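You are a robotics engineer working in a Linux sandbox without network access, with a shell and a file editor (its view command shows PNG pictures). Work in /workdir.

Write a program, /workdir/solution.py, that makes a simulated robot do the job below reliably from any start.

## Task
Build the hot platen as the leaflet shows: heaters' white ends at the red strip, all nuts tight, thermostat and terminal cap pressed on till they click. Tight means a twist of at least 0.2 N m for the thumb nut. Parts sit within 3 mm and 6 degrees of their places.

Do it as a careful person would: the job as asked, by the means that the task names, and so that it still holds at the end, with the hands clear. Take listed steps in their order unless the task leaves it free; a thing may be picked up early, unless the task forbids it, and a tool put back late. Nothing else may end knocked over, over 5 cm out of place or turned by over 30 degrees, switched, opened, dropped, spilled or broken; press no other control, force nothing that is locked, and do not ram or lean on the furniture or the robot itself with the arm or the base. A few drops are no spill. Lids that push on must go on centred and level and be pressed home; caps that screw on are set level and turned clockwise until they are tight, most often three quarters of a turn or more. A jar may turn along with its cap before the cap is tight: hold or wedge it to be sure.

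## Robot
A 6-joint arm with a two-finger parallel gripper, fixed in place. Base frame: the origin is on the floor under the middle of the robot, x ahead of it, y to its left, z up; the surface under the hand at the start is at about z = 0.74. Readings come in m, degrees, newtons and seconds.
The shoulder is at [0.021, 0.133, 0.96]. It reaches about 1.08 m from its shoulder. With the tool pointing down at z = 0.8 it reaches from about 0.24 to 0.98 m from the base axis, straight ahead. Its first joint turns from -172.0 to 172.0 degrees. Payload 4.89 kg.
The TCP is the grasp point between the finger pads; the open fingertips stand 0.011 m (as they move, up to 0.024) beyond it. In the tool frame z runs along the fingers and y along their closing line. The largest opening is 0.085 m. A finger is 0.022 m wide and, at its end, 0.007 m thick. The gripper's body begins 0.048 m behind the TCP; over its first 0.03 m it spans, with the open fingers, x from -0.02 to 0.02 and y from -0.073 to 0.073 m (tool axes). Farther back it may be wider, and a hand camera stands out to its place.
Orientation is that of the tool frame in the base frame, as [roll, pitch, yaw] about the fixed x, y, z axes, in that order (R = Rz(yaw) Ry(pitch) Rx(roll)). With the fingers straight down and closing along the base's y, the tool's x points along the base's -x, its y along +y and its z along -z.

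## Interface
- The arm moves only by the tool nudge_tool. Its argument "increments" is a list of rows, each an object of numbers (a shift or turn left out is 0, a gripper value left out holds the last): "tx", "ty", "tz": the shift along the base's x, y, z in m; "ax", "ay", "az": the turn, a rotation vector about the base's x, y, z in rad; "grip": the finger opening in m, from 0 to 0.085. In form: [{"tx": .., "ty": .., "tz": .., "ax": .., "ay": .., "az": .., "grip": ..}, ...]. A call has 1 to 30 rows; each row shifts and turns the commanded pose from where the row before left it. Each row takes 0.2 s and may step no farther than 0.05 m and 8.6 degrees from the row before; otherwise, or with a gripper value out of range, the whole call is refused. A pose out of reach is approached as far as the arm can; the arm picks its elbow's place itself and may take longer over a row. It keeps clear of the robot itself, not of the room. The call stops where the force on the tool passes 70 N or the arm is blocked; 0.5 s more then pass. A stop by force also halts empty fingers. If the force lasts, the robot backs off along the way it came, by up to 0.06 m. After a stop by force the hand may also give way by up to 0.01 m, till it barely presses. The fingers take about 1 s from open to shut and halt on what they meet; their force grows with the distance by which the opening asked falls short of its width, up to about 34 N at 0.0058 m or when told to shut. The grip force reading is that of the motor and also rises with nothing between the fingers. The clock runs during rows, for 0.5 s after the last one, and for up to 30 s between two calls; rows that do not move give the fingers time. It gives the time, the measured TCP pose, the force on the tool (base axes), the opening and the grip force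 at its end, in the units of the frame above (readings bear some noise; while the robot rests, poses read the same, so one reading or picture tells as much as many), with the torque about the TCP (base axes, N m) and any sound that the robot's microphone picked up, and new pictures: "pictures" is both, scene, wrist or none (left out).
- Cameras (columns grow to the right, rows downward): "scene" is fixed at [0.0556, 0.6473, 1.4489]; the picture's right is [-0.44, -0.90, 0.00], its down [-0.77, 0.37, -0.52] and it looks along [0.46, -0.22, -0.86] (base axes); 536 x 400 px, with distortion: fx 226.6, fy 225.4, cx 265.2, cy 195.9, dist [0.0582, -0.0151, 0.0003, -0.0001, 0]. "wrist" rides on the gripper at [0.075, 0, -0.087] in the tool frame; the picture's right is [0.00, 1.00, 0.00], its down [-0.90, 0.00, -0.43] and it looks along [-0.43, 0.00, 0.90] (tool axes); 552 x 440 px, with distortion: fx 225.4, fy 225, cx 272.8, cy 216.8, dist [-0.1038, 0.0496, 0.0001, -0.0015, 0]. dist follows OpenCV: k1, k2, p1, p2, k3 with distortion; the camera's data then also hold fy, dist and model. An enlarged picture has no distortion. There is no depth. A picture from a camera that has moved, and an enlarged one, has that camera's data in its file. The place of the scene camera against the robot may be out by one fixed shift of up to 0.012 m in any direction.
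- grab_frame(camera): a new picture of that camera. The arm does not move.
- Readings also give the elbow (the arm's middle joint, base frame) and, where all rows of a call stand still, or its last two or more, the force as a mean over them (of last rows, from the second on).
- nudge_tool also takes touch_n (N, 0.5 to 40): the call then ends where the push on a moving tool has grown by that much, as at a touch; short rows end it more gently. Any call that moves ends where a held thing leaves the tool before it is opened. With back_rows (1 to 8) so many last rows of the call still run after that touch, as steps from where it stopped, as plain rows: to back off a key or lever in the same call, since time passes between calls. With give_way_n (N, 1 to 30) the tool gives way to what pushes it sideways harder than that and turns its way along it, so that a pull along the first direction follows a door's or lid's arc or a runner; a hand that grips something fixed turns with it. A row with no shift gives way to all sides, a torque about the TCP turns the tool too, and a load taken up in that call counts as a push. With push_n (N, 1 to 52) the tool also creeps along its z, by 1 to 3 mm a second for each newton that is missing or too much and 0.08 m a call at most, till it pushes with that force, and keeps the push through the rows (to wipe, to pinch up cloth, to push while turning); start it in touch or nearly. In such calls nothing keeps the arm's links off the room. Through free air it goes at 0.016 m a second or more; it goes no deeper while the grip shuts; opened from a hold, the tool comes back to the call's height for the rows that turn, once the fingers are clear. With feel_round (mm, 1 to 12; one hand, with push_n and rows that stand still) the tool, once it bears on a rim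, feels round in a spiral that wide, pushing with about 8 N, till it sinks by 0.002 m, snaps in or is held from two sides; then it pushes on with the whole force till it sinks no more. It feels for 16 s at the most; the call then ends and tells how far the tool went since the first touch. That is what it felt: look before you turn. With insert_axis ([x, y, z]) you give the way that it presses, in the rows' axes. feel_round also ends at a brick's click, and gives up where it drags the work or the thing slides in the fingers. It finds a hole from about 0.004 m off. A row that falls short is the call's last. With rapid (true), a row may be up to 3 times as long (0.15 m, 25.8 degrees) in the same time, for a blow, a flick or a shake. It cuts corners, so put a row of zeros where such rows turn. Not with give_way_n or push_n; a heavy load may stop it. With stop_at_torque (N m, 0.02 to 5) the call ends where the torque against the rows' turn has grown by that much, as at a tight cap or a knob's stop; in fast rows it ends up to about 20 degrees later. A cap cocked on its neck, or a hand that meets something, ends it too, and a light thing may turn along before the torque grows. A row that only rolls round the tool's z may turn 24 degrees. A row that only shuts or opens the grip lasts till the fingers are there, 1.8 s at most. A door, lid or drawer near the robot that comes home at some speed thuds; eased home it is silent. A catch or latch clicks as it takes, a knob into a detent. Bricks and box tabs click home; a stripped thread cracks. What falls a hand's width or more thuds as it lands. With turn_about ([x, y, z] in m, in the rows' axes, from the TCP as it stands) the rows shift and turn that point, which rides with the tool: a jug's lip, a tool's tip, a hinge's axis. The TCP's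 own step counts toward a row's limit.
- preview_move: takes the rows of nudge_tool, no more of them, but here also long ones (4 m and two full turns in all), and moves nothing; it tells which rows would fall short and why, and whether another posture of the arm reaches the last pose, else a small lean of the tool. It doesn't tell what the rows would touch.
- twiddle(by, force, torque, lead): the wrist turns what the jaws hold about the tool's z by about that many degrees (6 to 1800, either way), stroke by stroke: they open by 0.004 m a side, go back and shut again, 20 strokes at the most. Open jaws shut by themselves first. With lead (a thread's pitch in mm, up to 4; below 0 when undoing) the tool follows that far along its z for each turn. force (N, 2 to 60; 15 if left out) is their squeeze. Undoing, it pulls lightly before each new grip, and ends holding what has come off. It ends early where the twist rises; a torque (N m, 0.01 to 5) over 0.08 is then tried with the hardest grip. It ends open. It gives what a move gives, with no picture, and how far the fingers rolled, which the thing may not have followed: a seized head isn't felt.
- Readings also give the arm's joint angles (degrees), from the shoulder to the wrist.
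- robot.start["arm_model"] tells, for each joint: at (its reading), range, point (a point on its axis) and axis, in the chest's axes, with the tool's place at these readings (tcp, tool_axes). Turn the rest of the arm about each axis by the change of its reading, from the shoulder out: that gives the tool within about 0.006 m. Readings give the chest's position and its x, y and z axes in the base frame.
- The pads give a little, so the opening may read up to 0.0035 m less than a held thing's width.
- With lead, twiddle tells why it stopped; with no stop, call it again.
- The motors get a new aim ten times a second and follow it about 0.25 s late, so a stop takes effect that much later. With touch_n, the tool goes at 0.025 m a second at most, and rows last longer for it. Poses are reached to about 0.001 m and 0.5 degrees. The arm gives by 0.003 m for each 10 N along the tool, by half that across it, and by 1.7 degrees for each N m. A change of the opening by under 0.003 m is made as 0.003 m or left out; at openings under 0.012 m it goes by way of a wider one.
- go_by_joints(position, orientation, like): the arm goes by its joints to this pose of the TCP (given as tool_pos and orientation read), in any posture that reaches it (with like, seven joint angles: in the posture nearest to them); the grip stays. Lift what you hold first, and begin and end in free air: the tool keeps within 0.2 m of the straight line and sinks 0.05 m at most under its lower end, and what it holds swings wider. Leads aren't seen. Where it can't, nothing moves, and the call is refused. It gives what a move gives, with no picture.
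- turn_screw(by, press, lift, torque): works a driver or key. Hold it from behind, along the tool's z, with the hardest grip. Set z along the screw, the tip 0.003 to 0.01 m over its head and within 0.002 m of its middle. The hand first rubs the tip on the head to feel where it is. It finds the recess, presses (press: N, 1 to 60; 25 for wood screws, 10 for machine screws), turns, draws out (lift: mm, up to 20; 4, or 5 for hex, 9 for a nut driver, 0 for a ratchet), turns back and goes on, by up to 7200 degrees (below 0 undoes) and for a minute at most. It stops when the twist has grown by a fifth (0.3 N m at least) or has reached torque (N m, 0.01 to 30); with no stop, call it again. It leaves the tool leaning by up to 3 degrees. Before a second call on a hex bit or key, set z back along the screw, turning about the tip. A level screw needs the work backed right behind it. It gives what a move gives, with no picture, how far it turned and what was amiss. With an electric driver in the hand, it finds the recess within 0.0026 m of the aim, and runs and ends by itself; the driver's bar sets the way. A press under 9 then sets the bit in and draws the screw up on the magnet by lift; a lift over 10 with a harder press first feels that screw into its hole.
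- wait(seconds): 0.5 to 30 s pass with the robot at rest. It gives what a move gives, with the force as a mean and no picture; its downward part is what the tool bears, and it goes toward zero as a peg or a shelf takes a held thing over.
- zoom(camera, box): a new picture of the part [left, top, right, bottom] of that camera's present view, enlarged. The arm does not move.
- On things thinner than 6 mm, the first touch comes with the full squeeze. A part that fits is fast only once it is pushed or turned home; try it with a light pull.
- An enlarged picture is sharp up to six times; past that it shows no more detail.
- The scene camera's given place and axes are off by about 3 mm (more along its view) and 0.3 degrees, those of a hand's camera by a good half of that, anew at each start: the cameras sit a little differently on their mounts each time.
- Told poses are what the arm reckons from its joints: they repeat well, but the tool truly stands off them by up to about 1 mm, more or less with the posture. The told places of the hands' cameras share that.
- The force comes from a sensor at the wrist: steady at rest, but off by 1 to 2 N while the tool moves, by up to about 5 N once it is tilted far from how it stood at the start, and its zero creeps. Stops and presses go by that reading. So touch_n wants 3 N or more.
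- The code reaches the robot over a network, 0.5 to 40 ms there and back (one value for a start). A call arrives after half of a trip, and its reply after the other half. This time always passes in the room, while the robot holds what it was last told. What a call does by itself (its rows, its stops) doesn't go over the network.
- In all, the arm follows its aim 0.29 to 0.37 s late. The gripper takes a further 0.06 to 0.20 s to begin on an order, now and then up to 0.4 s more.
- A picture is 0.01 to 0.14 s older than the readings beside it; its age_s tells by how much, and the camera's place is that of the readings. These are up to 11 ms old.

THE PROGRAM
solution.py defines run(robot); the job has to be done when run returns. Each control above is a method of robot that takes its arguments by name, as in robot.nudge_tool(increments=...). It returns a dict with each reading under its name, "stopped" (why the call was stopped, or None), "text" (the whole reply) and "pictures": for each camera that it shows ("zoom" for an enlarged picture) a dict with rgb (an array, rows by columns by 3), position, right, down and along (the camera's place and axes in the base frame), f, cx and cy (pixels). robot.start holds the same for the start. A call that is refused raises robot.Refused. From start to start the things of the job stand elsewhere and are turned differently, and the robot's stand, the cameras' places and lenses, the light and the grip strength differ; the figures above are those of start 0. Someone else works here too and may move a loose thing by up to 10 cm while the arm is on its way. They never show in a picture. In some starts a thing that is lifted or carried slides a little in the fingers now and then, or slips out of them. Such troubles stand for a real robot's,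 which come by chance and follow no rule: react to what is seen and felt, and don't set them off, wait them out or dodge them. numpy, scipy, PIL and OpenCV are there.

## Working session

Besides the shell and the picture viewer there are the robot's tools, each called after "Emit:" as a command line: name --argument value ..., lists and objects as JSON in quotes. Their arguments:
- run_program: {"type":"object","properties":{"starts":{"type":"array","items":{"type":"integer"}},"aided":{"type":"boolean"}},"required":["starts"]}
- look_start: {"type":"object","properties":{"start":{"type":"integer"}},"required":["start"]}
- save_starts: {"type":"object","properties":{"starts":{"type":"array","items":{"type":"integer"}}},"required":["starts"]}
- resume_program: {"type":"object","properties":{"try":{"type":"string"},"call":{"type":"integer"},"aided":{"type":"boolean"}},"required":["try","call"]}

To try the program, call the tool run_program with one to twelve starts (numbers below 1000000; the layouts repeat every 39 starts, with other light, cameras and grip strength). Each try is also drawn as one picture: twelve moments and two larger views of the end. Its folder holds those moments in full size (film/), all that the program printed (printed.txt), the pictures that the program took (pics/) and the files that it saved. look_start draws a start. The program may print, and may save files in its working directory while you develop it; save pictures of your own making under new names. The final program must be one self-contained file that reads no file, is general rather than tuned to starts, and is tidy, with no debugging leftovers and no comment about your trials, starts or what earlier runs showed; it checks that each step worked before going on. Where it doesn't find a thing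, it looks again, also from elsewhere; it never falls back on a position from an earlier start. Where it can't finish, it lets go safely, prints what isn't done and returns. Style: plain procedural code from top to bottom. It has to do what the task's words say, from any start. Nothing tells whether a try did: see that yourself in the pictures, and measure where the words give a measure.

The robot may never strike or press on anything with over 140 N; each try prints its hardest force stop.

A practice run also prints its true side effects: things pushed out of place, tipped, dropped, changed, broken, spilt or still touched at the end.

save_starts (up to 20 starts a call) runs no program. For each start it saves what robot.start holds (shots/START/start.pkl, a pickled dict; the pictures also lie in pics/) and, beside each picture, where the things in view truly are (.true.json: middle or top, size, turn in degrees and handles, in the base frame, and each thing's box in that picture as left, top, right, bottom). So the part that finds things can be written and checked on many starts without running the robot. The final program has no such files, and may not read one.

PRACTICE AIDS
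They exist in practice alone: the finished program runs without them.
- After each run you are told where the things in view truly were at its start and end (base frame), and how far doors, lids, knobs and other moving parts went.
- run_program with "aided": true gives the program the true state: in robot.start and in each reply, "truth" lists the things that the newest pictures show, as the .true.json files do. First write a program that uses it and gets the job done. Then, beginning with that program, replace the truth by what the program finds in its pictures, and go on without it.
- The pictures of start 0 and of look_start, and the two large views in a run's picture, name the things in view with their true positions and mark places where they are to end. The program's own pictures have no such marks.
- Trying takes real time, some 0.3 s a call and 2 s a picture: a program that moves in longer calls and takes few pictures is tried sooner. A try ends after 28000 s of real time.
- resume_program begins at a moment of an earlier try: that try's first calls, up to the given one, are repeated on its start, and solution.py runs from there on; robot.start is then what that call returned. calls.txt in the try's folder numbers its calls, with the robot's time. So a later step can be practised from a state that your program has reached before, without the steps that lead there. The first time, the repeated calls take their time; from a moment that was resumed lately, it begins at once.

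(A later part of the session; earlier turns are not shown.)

Emit:
run_program --starts '[160592,641166,253145,351248,363740,366171,578147,207067,608672,295092,348755,510690]'

```text
start 160592: the program ran to its end; ended at 1688 s after 701 calls; force stops 0; side effects: none; picture: runs/075_start160592/film.png
truly, at the start (base frame, m): cartridge heater middle [0.396, 0.594, 0.746], turned -16.0 degrees; cartridge heater middle [0.518, 0.629, 0.758], turned -44.0 degrees; cartridge heater middle [0.544, 0.604, 0.758], turned -44.0 degrees; cartridge heater middle [0.57, 0.579, 0.758], turned -44.0 degrees; heat sensor middle [0.699, 0.549, 0.754], turned 46.0 degrees; copper clamp bar middle [0.383, 0.48, 0.745], turned 137.0 degrees; insulating block middle [0.328, 0.626, 0.746], turned 58.0 degrees; copper clamp bar middle [0.425, 0.341, 0.745], turned 149.0 degrees; insulating block middle [0.207, 0.713, 0.746], turned 90.0 degrees; platen cover middle [0.886, 0.205, 0.767], turned -136.0 degrees; white spacer middle [0.52, 0.278, 0.747], turned -2.0 degrees; white spacer middle [0.747, 0.45, 0.747], turned -66.0 degrees; white spacer middle [0.72, 0.115, 0.747], turned 94.0 degrees; white spacer middle [0.868, 0.342, 0.747], turned 129.0 degrees; safety thermostat middle [0.751, 0.251, 0.749], turned -76.0 degrees; terminal cap middle [0.649, 0.175, 0.749], turned 107.0 degrees
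truly, at the end (base frame, m): platen cover middle [0.566, 0.381, 0.808], turned -45.0 degrees; terminal cap middle [0.605, 0.42, 0.822], turned 137.0 degrees; thumb nut middle [0.58, 0.294, 0.815], turned -36.0 degrees; thumb nut middle [0.654, 0.367, 0.815], turned 49.0 degrees; thumb nut middle [0.478, 0.395, 0.815], turned -23.0 degrees; thumb nut middle [0.552, 0.469, 0.815], turned 11.0 degrees; heater plate middle [0.566, 0.381, 0.78], turned -45.0 degrees; sensor stand middle [0.633, 0.506, 0.75], turned -45.0 degrees; heater stand middle [0.531, 0.617, 0.749], turned -44.0 degrees; leaflet middle [0.866, 0.578, 0.873], turned -47.0 degrees
The platen is built.

start 641166: the program ran to its end; ended at 1731 s after 738 calls; force stops 0; side effects: none; picture: runs/075_start641166/film.png
truly, at the start (base frame, m): cartridge heater middle [0.33, 0.845, 0.758], turned 155.0 degrees; cartridge heater middle [0.35, 0.688, 0.758], turned -46.0 degrees; cartridge heater middle [0.375, 0.662, 0.758], turned -46.0 degrees; cartridge heater middle [0.4, 0.636, 0.758], turned -46.0 degrees; heat sensor middle [0.577, 0.571, 0.754], turned 166.0 degrees; copper clamp bar middle [0.266, 0.617, 0.745], turned -45.0 degrees; insulating block middle [0.282, 0.826, 0.746], turned 28.0 degrees; copper clamp bar middle [0.221, 0.519, 0.745], turned -74.0 degrees; insulating block middle [0.105, 0.713, 0.746], turned 64.0 degrees; platen cover middle [0.797, 0.329, 0.767], turned -100.0 degrees; white spacer middle [0.576, 0.395, 0.747], turned 50.0 degrees; white spacer middle [0.54, 0.55, 0.747], turned 47.0 degrees; white spacer middle [0.65, 0.273, 0.747], turned -41.0 degrees; white spacer middle [0.415, 0.389, 0.747], turned -63.0 degrees; safety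 thermostat middle [0.592, 0.636, 0.749], turned -130.0 degrees; terminal cap middle [0.575, 0.158, 0.749], turned 22.0 degrees
truly, at the end (base frame, m): platen cover middle [0.459, 0.486, 0.808], turned -45.0 degrees; terminal cap middle [0.498, 0.525, 0.822], turned 66.0 degrees; thumb nut middle [0.547, 0.473, 0.815], turned -113.0 degrees; thumb nut middle [0.473, 0.4, 0.815], turned 124.0 degrees; thumb nut middle [0.446, 0.575, 0.815], turned -59.0 degrees; thumb nut middle [0.372, 0.502, 0.815], turned -145.0 degrees; heater plate middle [0.459, 0.487, 0.78], turned -45.0 degrees; sensor stand middle [0.527, 0.612, 0.75], turned -45.0 degrees; heater stand middle [0.363, 0.675, 0.749], turned -46.0 degrees; leaflet middle [0.677, 0.738, 0.873], turned -42.0 degrees
The platen is built.

start 253145: the program ran to its end; ended at 1718 s after 736 calls; force stops 0; side effects: none; picture: runs/075_start253145/film.png
truly, at the start (base frame, m): cartridge heater middle [0.423, 0.65, 0.752], turned 88.0 degrees; cartridge heater middle [0.477, 0.608, 0.758], turned -53.0 degrees; cartridge heater middle [0.499, 0.579, 0.758], turned -53.0 degrees; cartridge heater middle [0.521, 0.551, 0.758], turned -53.0 degrees; heat sensor middle [0.607, 0.675, 0.754], turned 51.0 degrees; copper clamp bar middle [0.374, 0.546, 0.745], turned -56.0 degrees; insulating block middle [0.55, 0.796, 0.746], turned 5.0 degrees; copper clamp bar middle [0.335, 0.501, 0.745], turned -40.0 degrees; insulating block middle [0.235, 0.742, 0.746], turned 36.0 degrees; platen cover middle [0.963, 0.209, 0.767], turned -135.0 degrees; white spacer middle [0.756, 0.142, 0.747], turned -13.0 degrees; white spacer middle [0.809, 0.515, 0.747], turned -48.0 degrees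; white spacer middle [0.783, 0.353, 0.747], turned 51.0 degrees; white spacer middle [0.784, 0.471, 0.747], turned -16.0 degrees; safety thermostat middle [0.73, 0.46, 0.749], turned -131.0 degrees; terminal cap middle [0.764, 0.237, 0.749], turned 107.0 degrees
truly, at the end (base frame, m): platen cover middle [0.602, 0.419, 0.808], turned -45.0 degrees; terminal cap middle [0.64, 0.458, 0.822], turned 123.0 degrees; thumb nut middle [0.615, 0.331, 0.815], turned 77.0 degrees; thumb nut middle [0.514, 0.433, 0.815], turned -65.0 degrees; thumb nut middle [0.588, 0.506, 0.815], turned 103.0 degrees; thumb nut middle [0.689, 0.404, 0.815], turned -87.0 degrees; heater plate middle [0.602, 0.419, 0.78], turned -45.0 degrees; sensor stand middle [0.668, 0.541, 0.75], turned -45.0 degrees; heater stand middle [0.488, 0.594, 0.749], turned -53.0 degrees; leaflet middle [0.852, 0.664, 0.873], turned -41.0 degrees
The platen is built.

start 351248: the program ran to its end; ended at 1641 s after 702 calls; force stops 0; side effects: none; picture: runs/075_start351248/film.png
truly, at the start (base frame, m): cartridge heater middle [0.653, 0.49, 0.746], turned 143.0 degrees; cartridge heater middle [0.633, 0.328, 0.758], turned -47.0 degrees; cartridge heater middle [0.657, 0.302, 0.758], turned -47.0 degrees; cartridge heater middle [0.681, 0.275, 0.758], turned -47.0 degrees; heat sensor middle [0.538, 0.263, 0.764], turned 28.0 degrees; copper clamp bar middle [0.569, 0.236, 0.745], turned -41.0 degrees; insulating block middle [0.614, 0.505, 0.746], turned 43.0 degrees; copper clamp bar middle [0.591, 0.117, 0.745], turned -50.0 degrees; insulating block middle [0.578, 0.637, 0.746], turned 62.0 degrees; platen cover middle [1.066, -0.067, 0.767], turned 35.0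 degrees; white spacer middle [0.743, 0.059, 0.747], turned 16.0 degrees; white spacer middle [0.974, 0.068, 0.747], turned -66.0 degrees; white spacer middle [0.859, -0.08, 0.747], turned 19.0 degrees; white spacer middle [0.669, 0.029, 0.747], turned -63.0 degrees; safety thermostat middle [0.979, 0.194, 0.749], turned 158.0 degrees; terminal cap middle [0.875, -0.127, 0.749], turned -23.0 degrees
truly, at the end (base frame, m): platen cover middle [0.778, 0.169, 0.808], turned -45.0 degrees; terminal cap middle [0.817, 0.208, 0.822], turned -11.0 degrees; thumb nut middle [0.865, 0.156, 0.816], turned -49.0 degrees; thumb nut middle [0.792, 0.082, 0.815], turned -134.0 degrees; thumb nut middle [0.763, 0.258, 0.816], turned -148.0 degrees; thumb nut middle [0.69, 0.184, 0.815], turned -104.0 degrees; heater plate middle [0.778, 0.17, 0.78], turned -45.0 degrees; sensor stand middle [0.845, 0.294, 0.75], turned -45.0 degrees; heater stand middle [0.645, 0.315, 0.749], turned -48.0 degrees; leaflet middle [1.03, 0.399, 0.873], turned -38.0 degrees
The platen is built.

start 363740: the program ran to its end; ended at 1654 s after 685 calls; force stops 0; side effects: none; picture: runs/075_start363740/film.png
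truly, at the start (base frame, m): cartridge heater middle [0.498, 0.875, 0.746], turned 121.0 degrees; cartridge heater middle [0.458, 0.73, 0.758], turned -45.0 degrees; cartridge heater middle [0.483, 0.705, 0.758], turned -45.0 degrees; cartridge heater middle [0.508, 0.68, 0.758], turned -45.0 degrees; heat sensor middle [0.798, 0.466, 0.754], turned -49.0 degrees; copper clamp bar middle [0.443, 0.445, 0.745], turned 131.0 degrees; insulating block middle [0.347, 0.824, 0.746], turned 55.0 degrees; copper clamp bar middle [0.37, 0.648, 0.745], turned -35.0 degrees; insulating block middle [0.295, 0.88, 0.746], turned 42.0 degrees; platen cover middle [0.858, 0.335, 0.767], turned 120.0 degrees; white spacer middle [0.695, 0.599, 0.747], turned -21.0 degrees; white spacer middle [0.609, 0.721, 0.747], turned -122.0 degrees; white spacer middle [0.732, 0.55, 0.747], turned 14.0 degrees; safety thermostat middle [0.683, 0.552, 0.749], turned 48.0 degrees; terminal cap middle [0.587, 0.25, 0.749], turned 114.0 degrees; thumb nut middle [0.639, 0.356, 0.747], turned 11.0 degrees
truly, at the end (base frame, m): platen cover middle [0.565, 0.524, 0.808], turned -45.0 degrees; terminal cap middle [0.604, 0.562, 0.822], turned 144.0 degrees; thumb nut middle [0.653, 0.51, 0.815], turned 0.0 degrees; thumb nut middle [0.58, 0.436, 0.815], turned 158.0 degrees; thumb nut middle [0.552, 0.611, 0.815], turned -93.0 degrees; thumb nut middle [0.478, 0.538, 0.815], turned -36.0 degrees; heater plate middle [0.566, 0.524, 0.78], turned -45.0 degrees; sensor stand middle [0.633, 0.647, 0.75], turned -45.0 degrees; leaflet middle [0.795, 0.738, 0.873], turned -45.0 degrees; heater stand middle [0.47, 0.718, 0.749], turned -45.0 degrees
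The platen is built.

start 366171: the program ran to its end; ended at 1708 s after 708 calls; force stops 0; side effects: none; picture: runs/075_start366171/film.png
truly, at the start (base frame, m): cartridge heater middle [0.315, 0.697, 0.75], turned 104.0 degrees; cartridge heater middle [0.414, 0.706, 0.758], turned -22.0 degrees; cartridge heater middle [0.448, 0.693, 0.758], turned -22.0 degrees; cartridge heater middle [0.481, 0.68, 0.758], turned -22.0 degrees; heat sensor middle [0.658, 0.707, 0.754], turned 56.0 degrees; copper clamp bar middle [0.155, 0.851, 0.745], turned 36.0 degrees; insulating block middle [0.488, 0.829, 0.746], turned -46.0 degrees; copper clamp bar middle [0.339, 0.516, 0.745], turned 154.0 degrees; insulating block middle [0.33, 0.875, 0.746], turned 41.0 degrees; platen cover middle [0.904, 0.37, 0.767], turned -76.0 degrees; white spacer middle [0.457, 0.464, 0.747], turned 151.0 degrees; white spacer middle [0.556, 0.733, 0.747], turned 144.0 degrees; white spacer middle [0.775, 0.546, 0.747], turned -58.0 degrees; white spacer middle [0.714, 0.579, 0.747], turned -91.0 degrees; safety thermostat middle [0.657, 0.577, 0.749], turned -93.0 degrees; terminal cap middle [0.718, 0.192, 0.749], turned -112.0 degrees
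truly, at the end (base frame, m): platen cover middle [0.566, 0.525, 0.808], turned -45.0 degrees; terminal cap middle [0.605, 0.564, 0.822], turned -82.0 degrees; thumb nut middle [0.653, 0.511, 0.816], turned 171.0 degrees; thumb nut middle [0.58, 0.437, 0.816], turned -98.0 degrees; thumb nut middle [0.478, 0.539, 0.815], turned 60.0 degrees; thumb nut middle [0.551, 0.612, 0.815], turned 3.0 degrees; heater plate middle [0.565, 0.525, 0.78], turned -45.0 degrees; sensor stand middle [0.633, 0.647, 0.75], turned -45.0 degrees; leaflet middle [0.796, 0.757, 0.873], turned -43.0 degrees; heater stand middle [0.431, 0.7, 0.749], turned -22.0 degrees
The platen is built.

start 578147: the program ran to its end; ended at 1703 s after 696 calls; force stops 0; side effects: none; picture: runs/075_start578147/film.png
truly, at the start (base frame, m): cartridge heater middle [0.337, 0.757, 0.758], turned -4.0 degrees; cartridge heater middle [0.405, 0.663, 0.758], turned -64.0 degrees; cartridge heater middle [0.421, 0.631, 0.758], turned -64.0 degrees; cartridge heater middle [0.437, 0.599, 0.758], turned -64.0 degrees; heat sensor middle [0.432, 0.445, 0.754], turned -48.0 degrees; copper clamp bar middle [0.348, 0.462, 0.745], turned 132.0 degrees; insulating block middle [0.309, 0.752, 0.746], turned -155.0 degrees; copper clamp bar middle [0.183, 0.679, 0.745], turned 142.0 degrees; insulating block middle [0.245, 0.876, 0.746], turned 79.0 degrees; platen cover middle [0.788, 0.201, 0.767], turned 46.0 degrees; white spacer middle [0.536, 0.672, 0.747], turned 117.0 degrees; white spacer middle [0.562, 0.312, 0.747], turned -174.0 degrees; white spacer middle [0.845, 0.341, 0.747], turned -57.0 degrees; white spacer middle [0.68, 0.413, 0.747], turned -58.0 degrees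; safety thermostat middle [0.671, 0.567, 0.749], turned -29.0 degrees; terminal cap middle [0.587, 0.267, 0.749], turned -66.0 degrees
truly, at the end (base frame, m): platen cover middle [0.531, 0.488, 0.808], turned -45.0 degrees; terminal cap middle [0.57, 0.527, 0.822], turned -50.0 degrees; thumb nut middle [0.545, 0.4, 0.815], turned -162.0 degrees; thumb nut middle [0.443, 0.502, 0.815], turned -56.0 degrees; thumb nut middle [0.618, 0.474, 0.815], turned -1.0 degrees; thumb nut middle [0.517, 0.576, 0.815], turned 32.0 degrees; heater plate middle [0.531, 0.488, 0.78], turned -45.0 degrees; sensor stand middle [0.598, 0.612, 0.75], turned -45.0 degrees; heater stand middle [0.413, 0.647, 0.749], turned -64.0 degrees; leaflet middle [0.783, 0.691, 0.873], turned -47.0 degrees
The platen is built.

start 207067: the program ran to its end; ended at 1724 s after 697 calls; force stops 0; side effects: none; picture: runs/075_start207067/film.png
truly, at the start (base frame, m): cartridge heater middle [0.396, 0.64, 0.758], turned -50.0 degrees; cartridge heater middle [0.382, 0.734, 0.758], turned 119.0 degrees; cartridge heater middle [0.442, 0.585, 0.758], turned -50.0 degrees; cartridge heater middle [0.465, 0.557, 0.758], turned -50.0 degrees; heat sensor middle [0.664, 0.644, 0.754], turned -65.0 degrees; copper clamp bar middle [0.436, 0.403, 0.745], turned 127.0 degrees; insulating block middle [0.377, 0.745, 0.746], turned 63.0 degrees; copper clamp bar middle [0.262, 0.775, 0.745], turned -157.0 degrees; insulating block middle [0.221, 0.611, 0.746], turned -60.0 degrees; platen cover middle [0.865, 0.233, 0.767], turned -84.0 degrees; white spacer middle [0.802, 0.393, 0.747], turned -80.0 degrees; white spacer middle [0.524, 0.331, 0.747], turned 13.0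 degrees; white spacer middle [0.652, 0.38, 0.747], turned 123.0 degrees; white spacer middle [0.608, 0.276, 0.747], turned 175.0 degrees; safety thermostat middle [0.769, 0.555, 0.749], turned -80.0 degrees; terminal cap middle [0.562, 0.235, 0.749], turned -58.0 degrees
truly, at the end (base frame, m): platen cover middle [0.567, 0.452, 0.808], turned -45.0 degrees; terminal cap middle [0.606, 0.491, 0.822], turned -43.0 degrees; thumb nut middle [0.552, 0.54, 0.815], turned -6.0 degrees; thumb nut middle [0.58, 0.365, 0.815], turned -132.0 degrees; thumb nut middle [0.653, 0.438, 0.815], turned 49.0 degrees; thumb nut middle [0.478, 0.467, 0.815], turned -57.0 degrees; heater plate middle [0.566, 0.452, 0.78], turned -45.0 degrees; sensor stand middle [0.633, 0.576, 0.75], turned -45.0 degrees; heater stand middle [0.431, 0.599, 0.749], turned -50.0 degrees; leaflet middle [0.829, 0.692, 0.873], turned -45.0 degrees
The platen is built.

start 608672: the program ran to its end; ended at 1689 s after 676 calls; force stops 0; side effects: none; picture: runs/075_start608672/film.png
truly, at the start (base frame, m): cartridge heater middle [0.56, -0.319, 0.758], turned 63.0 degrees; cartridge heater middle [0.605, -0.196, 0.758], turned 91.0 degrees; cartridge heater middle [0.604, -0.16, 0.758], turned 91.0 degrees; cartridge heater middle [0.603, -0.124, 0.758], turned 91.0 degrees; copper clamp bar middle [0.886, -0.142, 0.745], turned 101.0 degrees; insulating block middle [0.645, -0.484, 0.746], turned -162.0 degrees; copper clamp bar middle [0.812, -0.192, 0.745], turned 91.0 degrees; insulating block middle [0.514, -0.345, 0.746], turned -144.0 degrees; platen cover middle [0.733, 0.451, 0.767], turned 117.0 degrees; white spacer middle [0.577, 0.11, 0.747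], turned -36.0 degrees; white spacer middle [0.898, 0.209, 0.747], turned 167.0 degrees; white spacer middle [0.625, 0.261, 0.747], turned -117.0 degrees; white spacer middle [0.567, 0.154, 0.747], turned 157.0 degrees; safety thermostat middle [0.636, 0.18, 0.749], turned 12.0 degrees; terminal cap middle [0.771, 0.159, 0.749], turned 63.0 degrees; thumb nut middle [0.845, 0.073, 0.747], turned -64.0 degrees
truly, at the end (base frame, m): platen cover middle [0.73, 0.03, 0.808], turned 90.0 degrees; terminal cap middle [0.675, 0.03, 0.822], turned -12.0 degrees; thumb nut middle [0.782, -0.042, 0.815], turned -112.0 degrees; thumb nut middle [0.782, 0.102, 0.815], turned 54.0 degrees; thumb nut middle [0.678, -0.042, 0.815], turned 53.0 degrees; thumb nut middle [0.678, 0.102, 0.815], turned -2.0 degrees; heater plate middle [0.73, 0.03, 0.78], turned 90.0 degrees; sensor stand middle [0.595, -0.01, 0.75], turned 90.0 degrees; heater stand middle [0.604, -0.178, 0.749], turned 91.0 degrees; leaflet middle [0.388, -0.005, 0.873], turned 91.0 degrees
The platen is built.

start 295092: the program ran to its end; ended at 1762 s after 747 calls; force stops 0; side effects: none; picture: runs/075_start295092/film.png
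truly, at the start (base frame, m): cartridge heater middle [0.29, 0.748, 0.758], turned -87.0 degrees; cartridge heater middle [0.422, 0.695, 0.758], turned -45.0 degrees; cartridge heater middle [0.447, 0.67, 0.758], turned -45.0 degrees; cartridge heater middle [0.473, 0.644, 0.758], turned -45.0 degrees; heat sensor middle [0.349, 0.521, 0.754], turned 119.0 degrees; copper clamp bar middle [0.25, 0.547, 0.745], turned -39.0 degrees; insulating block middle [0.311, 0.767, 0.746], turned 33.0 degrees; copper clamp bar middle [0.382, 0.603, 0.745], turned -43.0 degrees; insulating block middle [0.241, 0.907, 0.746], turned -74.0 degrees; platen cover middle [0.826, 0.225, 0.767], turned 163.0 degrees; white spacer middle [0.471, 0.4, 0.747], turned 97.0 degrees; white spacer middle [0.692, 0.567, 0.747], turned 175.0 degrees; white spacer middle [0.587, 0.239, 0.747], turned 69.0 degrees; white spacer middle [0.756, 0.4, 0.747], turned -128.0 degrees; safety thermostat middle [0.663, 0.637, 0.749], turned -92.0 degrees; terminal cap middle [0.693, 0.346, 0.749], turned -55.0 degrees
truly, at the end (base frame, m): platen cover middle [0.53, 0.487, 0.808], turned -44.0 degrees; terminal cap middle [0.569, 0.526, 0.822], turned -40.0 degrees; thumb nut middle [0.515, 0.576, 0.815], turned -152.0 degrees; thumb nut middle [0.442, 0.502, 0.816], turned 159.0 degrees; thumb nut middle [0.545, 0.401, 0.816], turned -23.0 degrees; thumb nut middle [0.618, 0.475, 0.815], turned -56.0 degrees; heater plate middle [0.53, 0.488, 0.78], turned -45.0 degrees; sensor stand middle [0.597, 0.612, 0.75], turned -45.0 degrees; heater stand middle [0.435, 0.683, 0.749], turned -45.0 degrees; leaflet middle [0.801, 0.702, 0.873], turned -40.0 degrees
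The platen is built.

start 348755: the program ran to its end; ended at 1733 s after 735 calls; force stops 0; side effects: none; picture: runs/075_start348755/film.png
truly, at the start (base frame, m): cartridge heater middle [0.269, 0.801, 0.75], turned 37.0 degrees; cartridge heater middle [0.343, 0.751, 0.758], turned -36.0 degrees; cartridge heater middle [0.372, 0.73, 0.758], turned -36.0 degrees; cartridge heater middle [0.402, 0.709, 0.758], turned -36.0 degrees; heat sensor middle [0.247, 0.544, 0.746], turned 104.0 degrees; copper clamp bar middle [0.24, 0.617, 0.745], turned -62.0 degrees; insulating block middle [0.161, 0.579, 0.746], turned 124.0 degrees; copper clamp bar middle [0.059, 0.777, 0.745], turned -179.0 degrees; insulating block middle [0.24, 0.921, 0.746], turned -27.0 degrees; platen cover middle [0.828, 0.332, 0.767], turned -32.0 degrees; white spacer middle [0.507, 0.202, 0.747], turned -10.0 degrees; white spacer middle [0.299, 0.492, 0.747], turned 103.0 degrees; safety thermostat middle [0.526, 0.685, 0.749], turned -58.0 degrees; terminal cap middle [0.398, 0.307, 0.749], turned 10.0 degrees; thumb nut middle [0.303, 0.415, 0.747], turned 163.0 degrees; thumb nut middle [0.527, 0.337, 0.747], turned 142.0 degrees
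truly, at the end (base frame, m): platen cover middle [0.425, 0.522, 0.808], turned -45.0 degrees; terminal cap middle [0.463, 0.561, 0.822], turned 42.0 degrees; thumb nut middle [0.336, 0.536, 0.815], turned 141.0 degrees; thumb nut middle [0.512, 0.508, 0.815], turned 124.0 degrees; thumb nut middle [0.409, 0.61, 0.815], turned 98.0 degrees; thumb nut middle [0.438, 0.434, 0.815], turned -48.0 degrees; heater plate middle [0.424, 0.522, 0.78], turned -45.0 degrees; sensor stand middle [0.491, 0.647, 0.75], turned -45.0 degrees; heater stand middle [0.358, 0.74, 0.749], turned -36.0 degrees; leaflet middle [0.581, 0.834, 0.873], turned -41.0 degrees
The platen is built.

start 510690: the program ran to its end; ended at 1746 s after 708 calls; force stops 0; side effects: none; picture: runs/075_start510690/film.png
truly, at the start (base frame, m): cartridge heater middle [0.487, 0.666, 0.758], turned -45.0 degrees; cartridge heater middle [0.513, 0.641, 0.758], turned -45.0 degrees; cartridge heater middle [0.538, 0.616, 0.758], turned -45.0 degrees; cartridge heater middle [0.564, 0.59, 0.758], turned -45.0 degrees; heat sensor middle [0.64, 0.288, 0.754], turned 0.0 degrees; copper clamp bar middle [0.354, 0.459, 0.745], turned 161.0 degrees; insulating block middle [0.392, 0.697, 0.746], turned 45.0 degrees; copper clamp bar middle [0.426, 0.555, 0.745], turned -58.0 degrees; insulating block middle [0.313, 0.757, 0.746], turned -167.0 degrees; platen cover middle [1.009, 0.2, 0.767], turned -152.0 degrees; white spacer middle [0.658, 0.164, 0.747], turned -32.0 degrees; white spacer middle [0.46, 0.408, 0.747], turned 23.0 degrees; white spacer middle [0.701, 0.082, 0.747], turned 67.0 degrees; white spacer middle [0.823, 0.188, 0.747], turned 121.0 degrees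; safety thermostat middle [0.751, 0.49, 0.749], turned -12.0 degrees; terminal cap middle [0.819, 0.32, 0.749], turned -175.0 degrees
truly, at the end (base frame, m): platen cover middle [0.601, 0.417, 0.808], turned -45.0 degrees; terminal cap middle [0.64, 0.456, 0.822], turned -160.0 degrees; thumb nut middle [0.513, 0.431, 0.815], turned -73.0 degrees; thumb nut middle [0.615, 0.329, 0.815], turned -22.0 degrees; thumb nut middle [0.688, 0.403, 0.815], turned -151.0 degrees; thumb nut middle [0.586, 0.505, 0.815], turned 164.0 degrees; heater plate middle [0.6, 0.417, 0.78], turned -45.0 degrees; sensor stand middle [0.668, 0.541, 0.75], turned -45.0 degrees; heater stand middle [0.526, 0.628, 0.749], turned -45.0 degrees; leaflet middle [0.915, 0.619, 0.873], turned -46.0 degrees
The platen is built.
```

```bash
cd /workdir && A="411079:0.424,0.523 643846:0.566,0.523 722032:0.53,0.487"; B="160592:0.566,0.381 641166:0.459,0.487 253145:0.602,0.419 351248:0.778,0.17 363740:0.566,0.524 366171:0.565,0.525 578147:0.531,0.488 207067:0.566,0.452 608672:0.73,0.03,90 295092:0.53,0.488 348755:0.424,0.522 510690:0.6,0.417"; python inside.py '07[45]' $A $B; (python seq.py 074 $A; python seq.py 075 $B) | sed 's/rPPP@p[0-9]*(1 calls)//'; md5sum solution.py
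```

```text
411079 201 21 
643846 216 23  rP.@p24(13 calls) r@p123(1 calls) r@p166(6 calls)
722032 207 21  r@p149(6 calls)
160592 206 22  r@p107(1 calls)
641166 229 23  rh@p33(7 calls) r@p67(1 calls)
253145 214 22  rh@p45(7 calls)
351248 206 21 rh@p22(7 calls)
363740 199 21 
366171 213 22  r@p44(1 calls)
578147 213 22  r@p51(1 calls)
207067 212 22  rh@p38(7 calls)
608672 201 21 
295092 221 24  r@p65(7 calls) r@p89(7 calls) r@p157(1 calls) r@p191(6 calls)
348755 229 23  rh@p61(7 calls) r@p163(1 calls)
510690 215 23  r@p32(6 calls) r@p195(6 calls)
12c762fa25dfcb08caf12af9963ad526  solution.py
```

View /workdir/pics/m1.png

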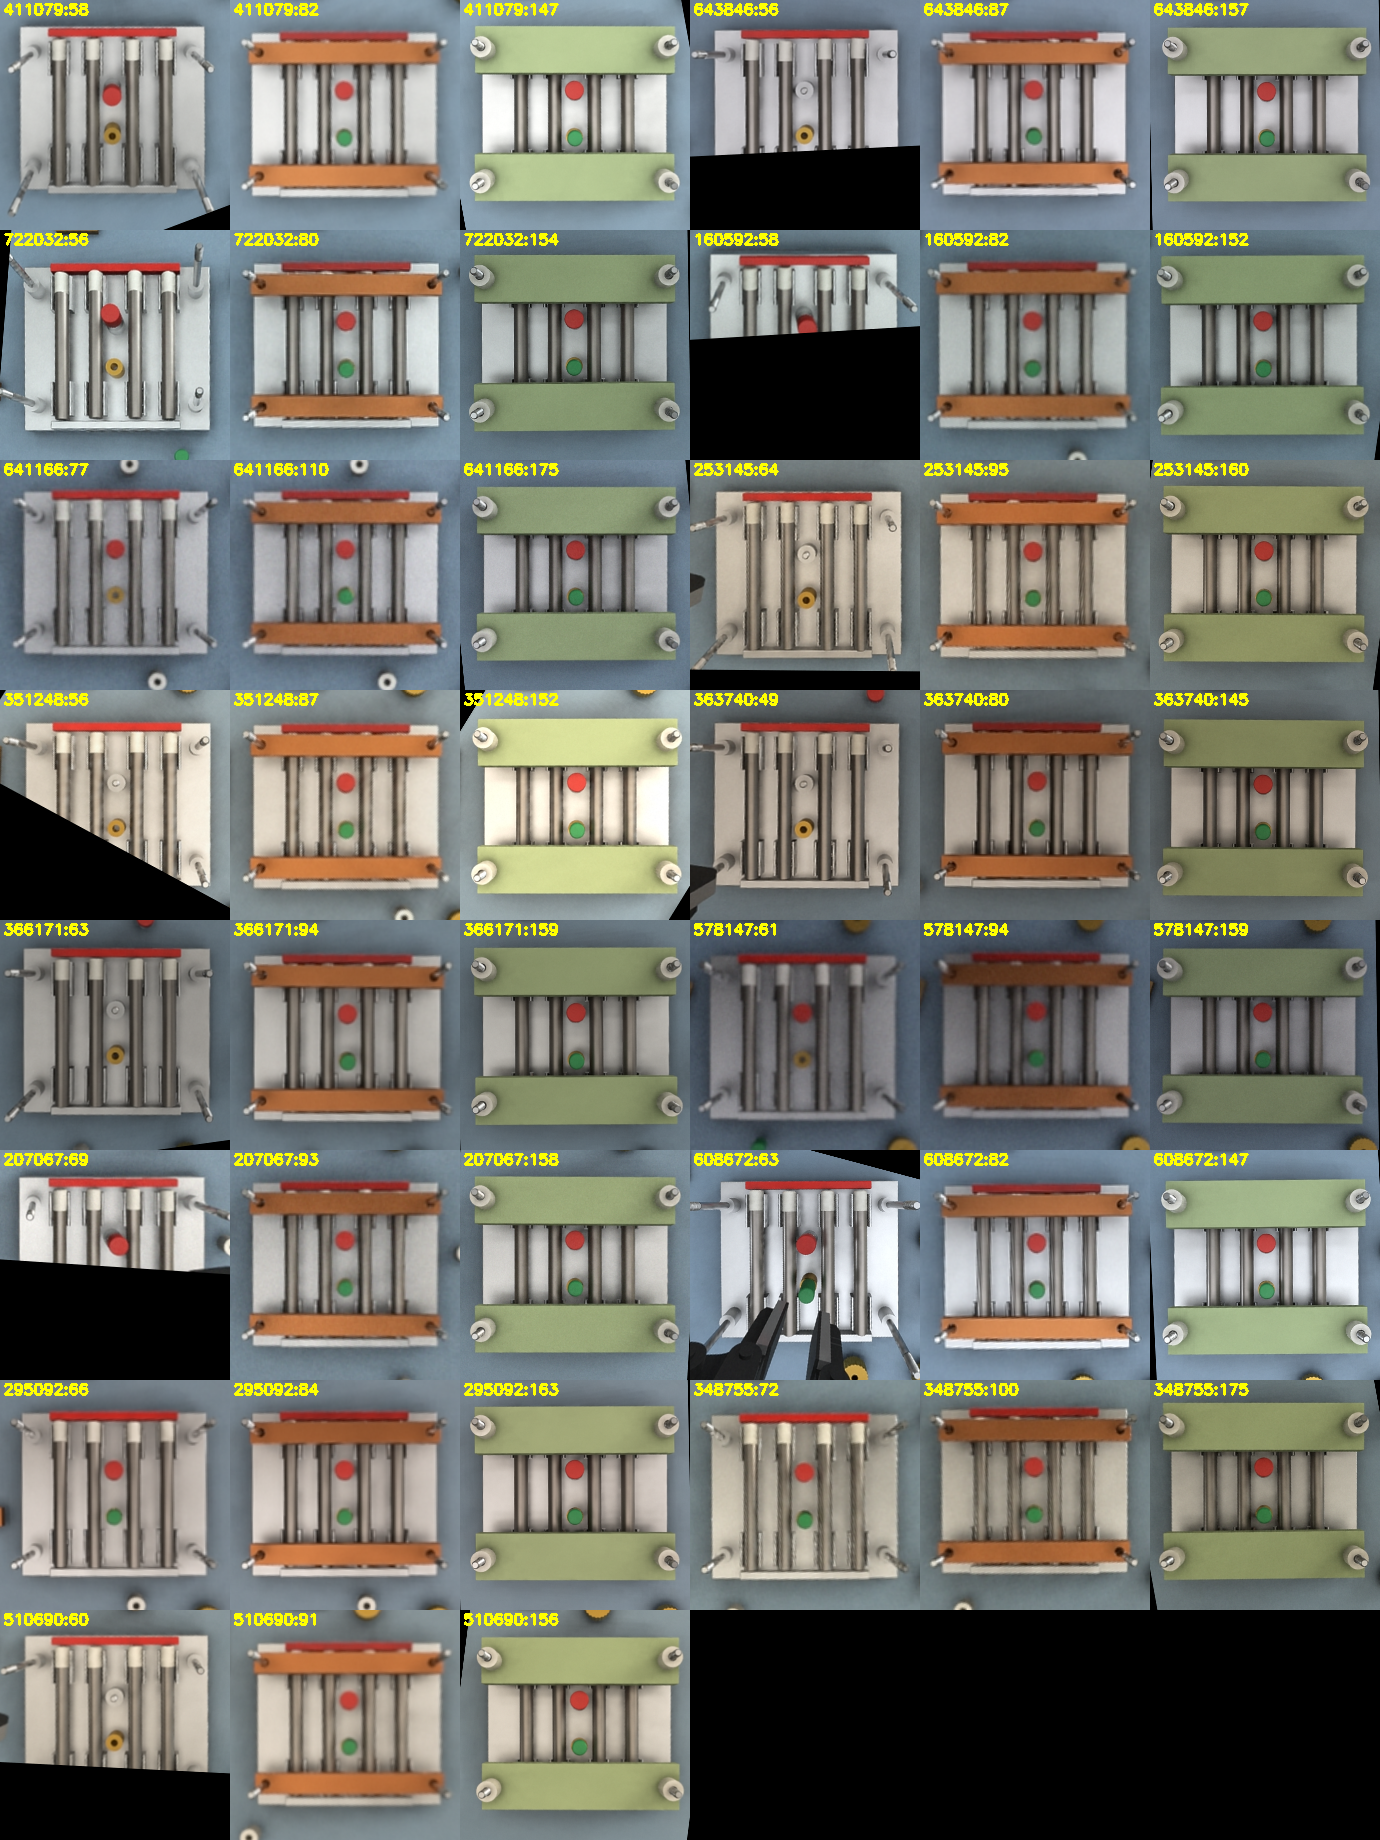

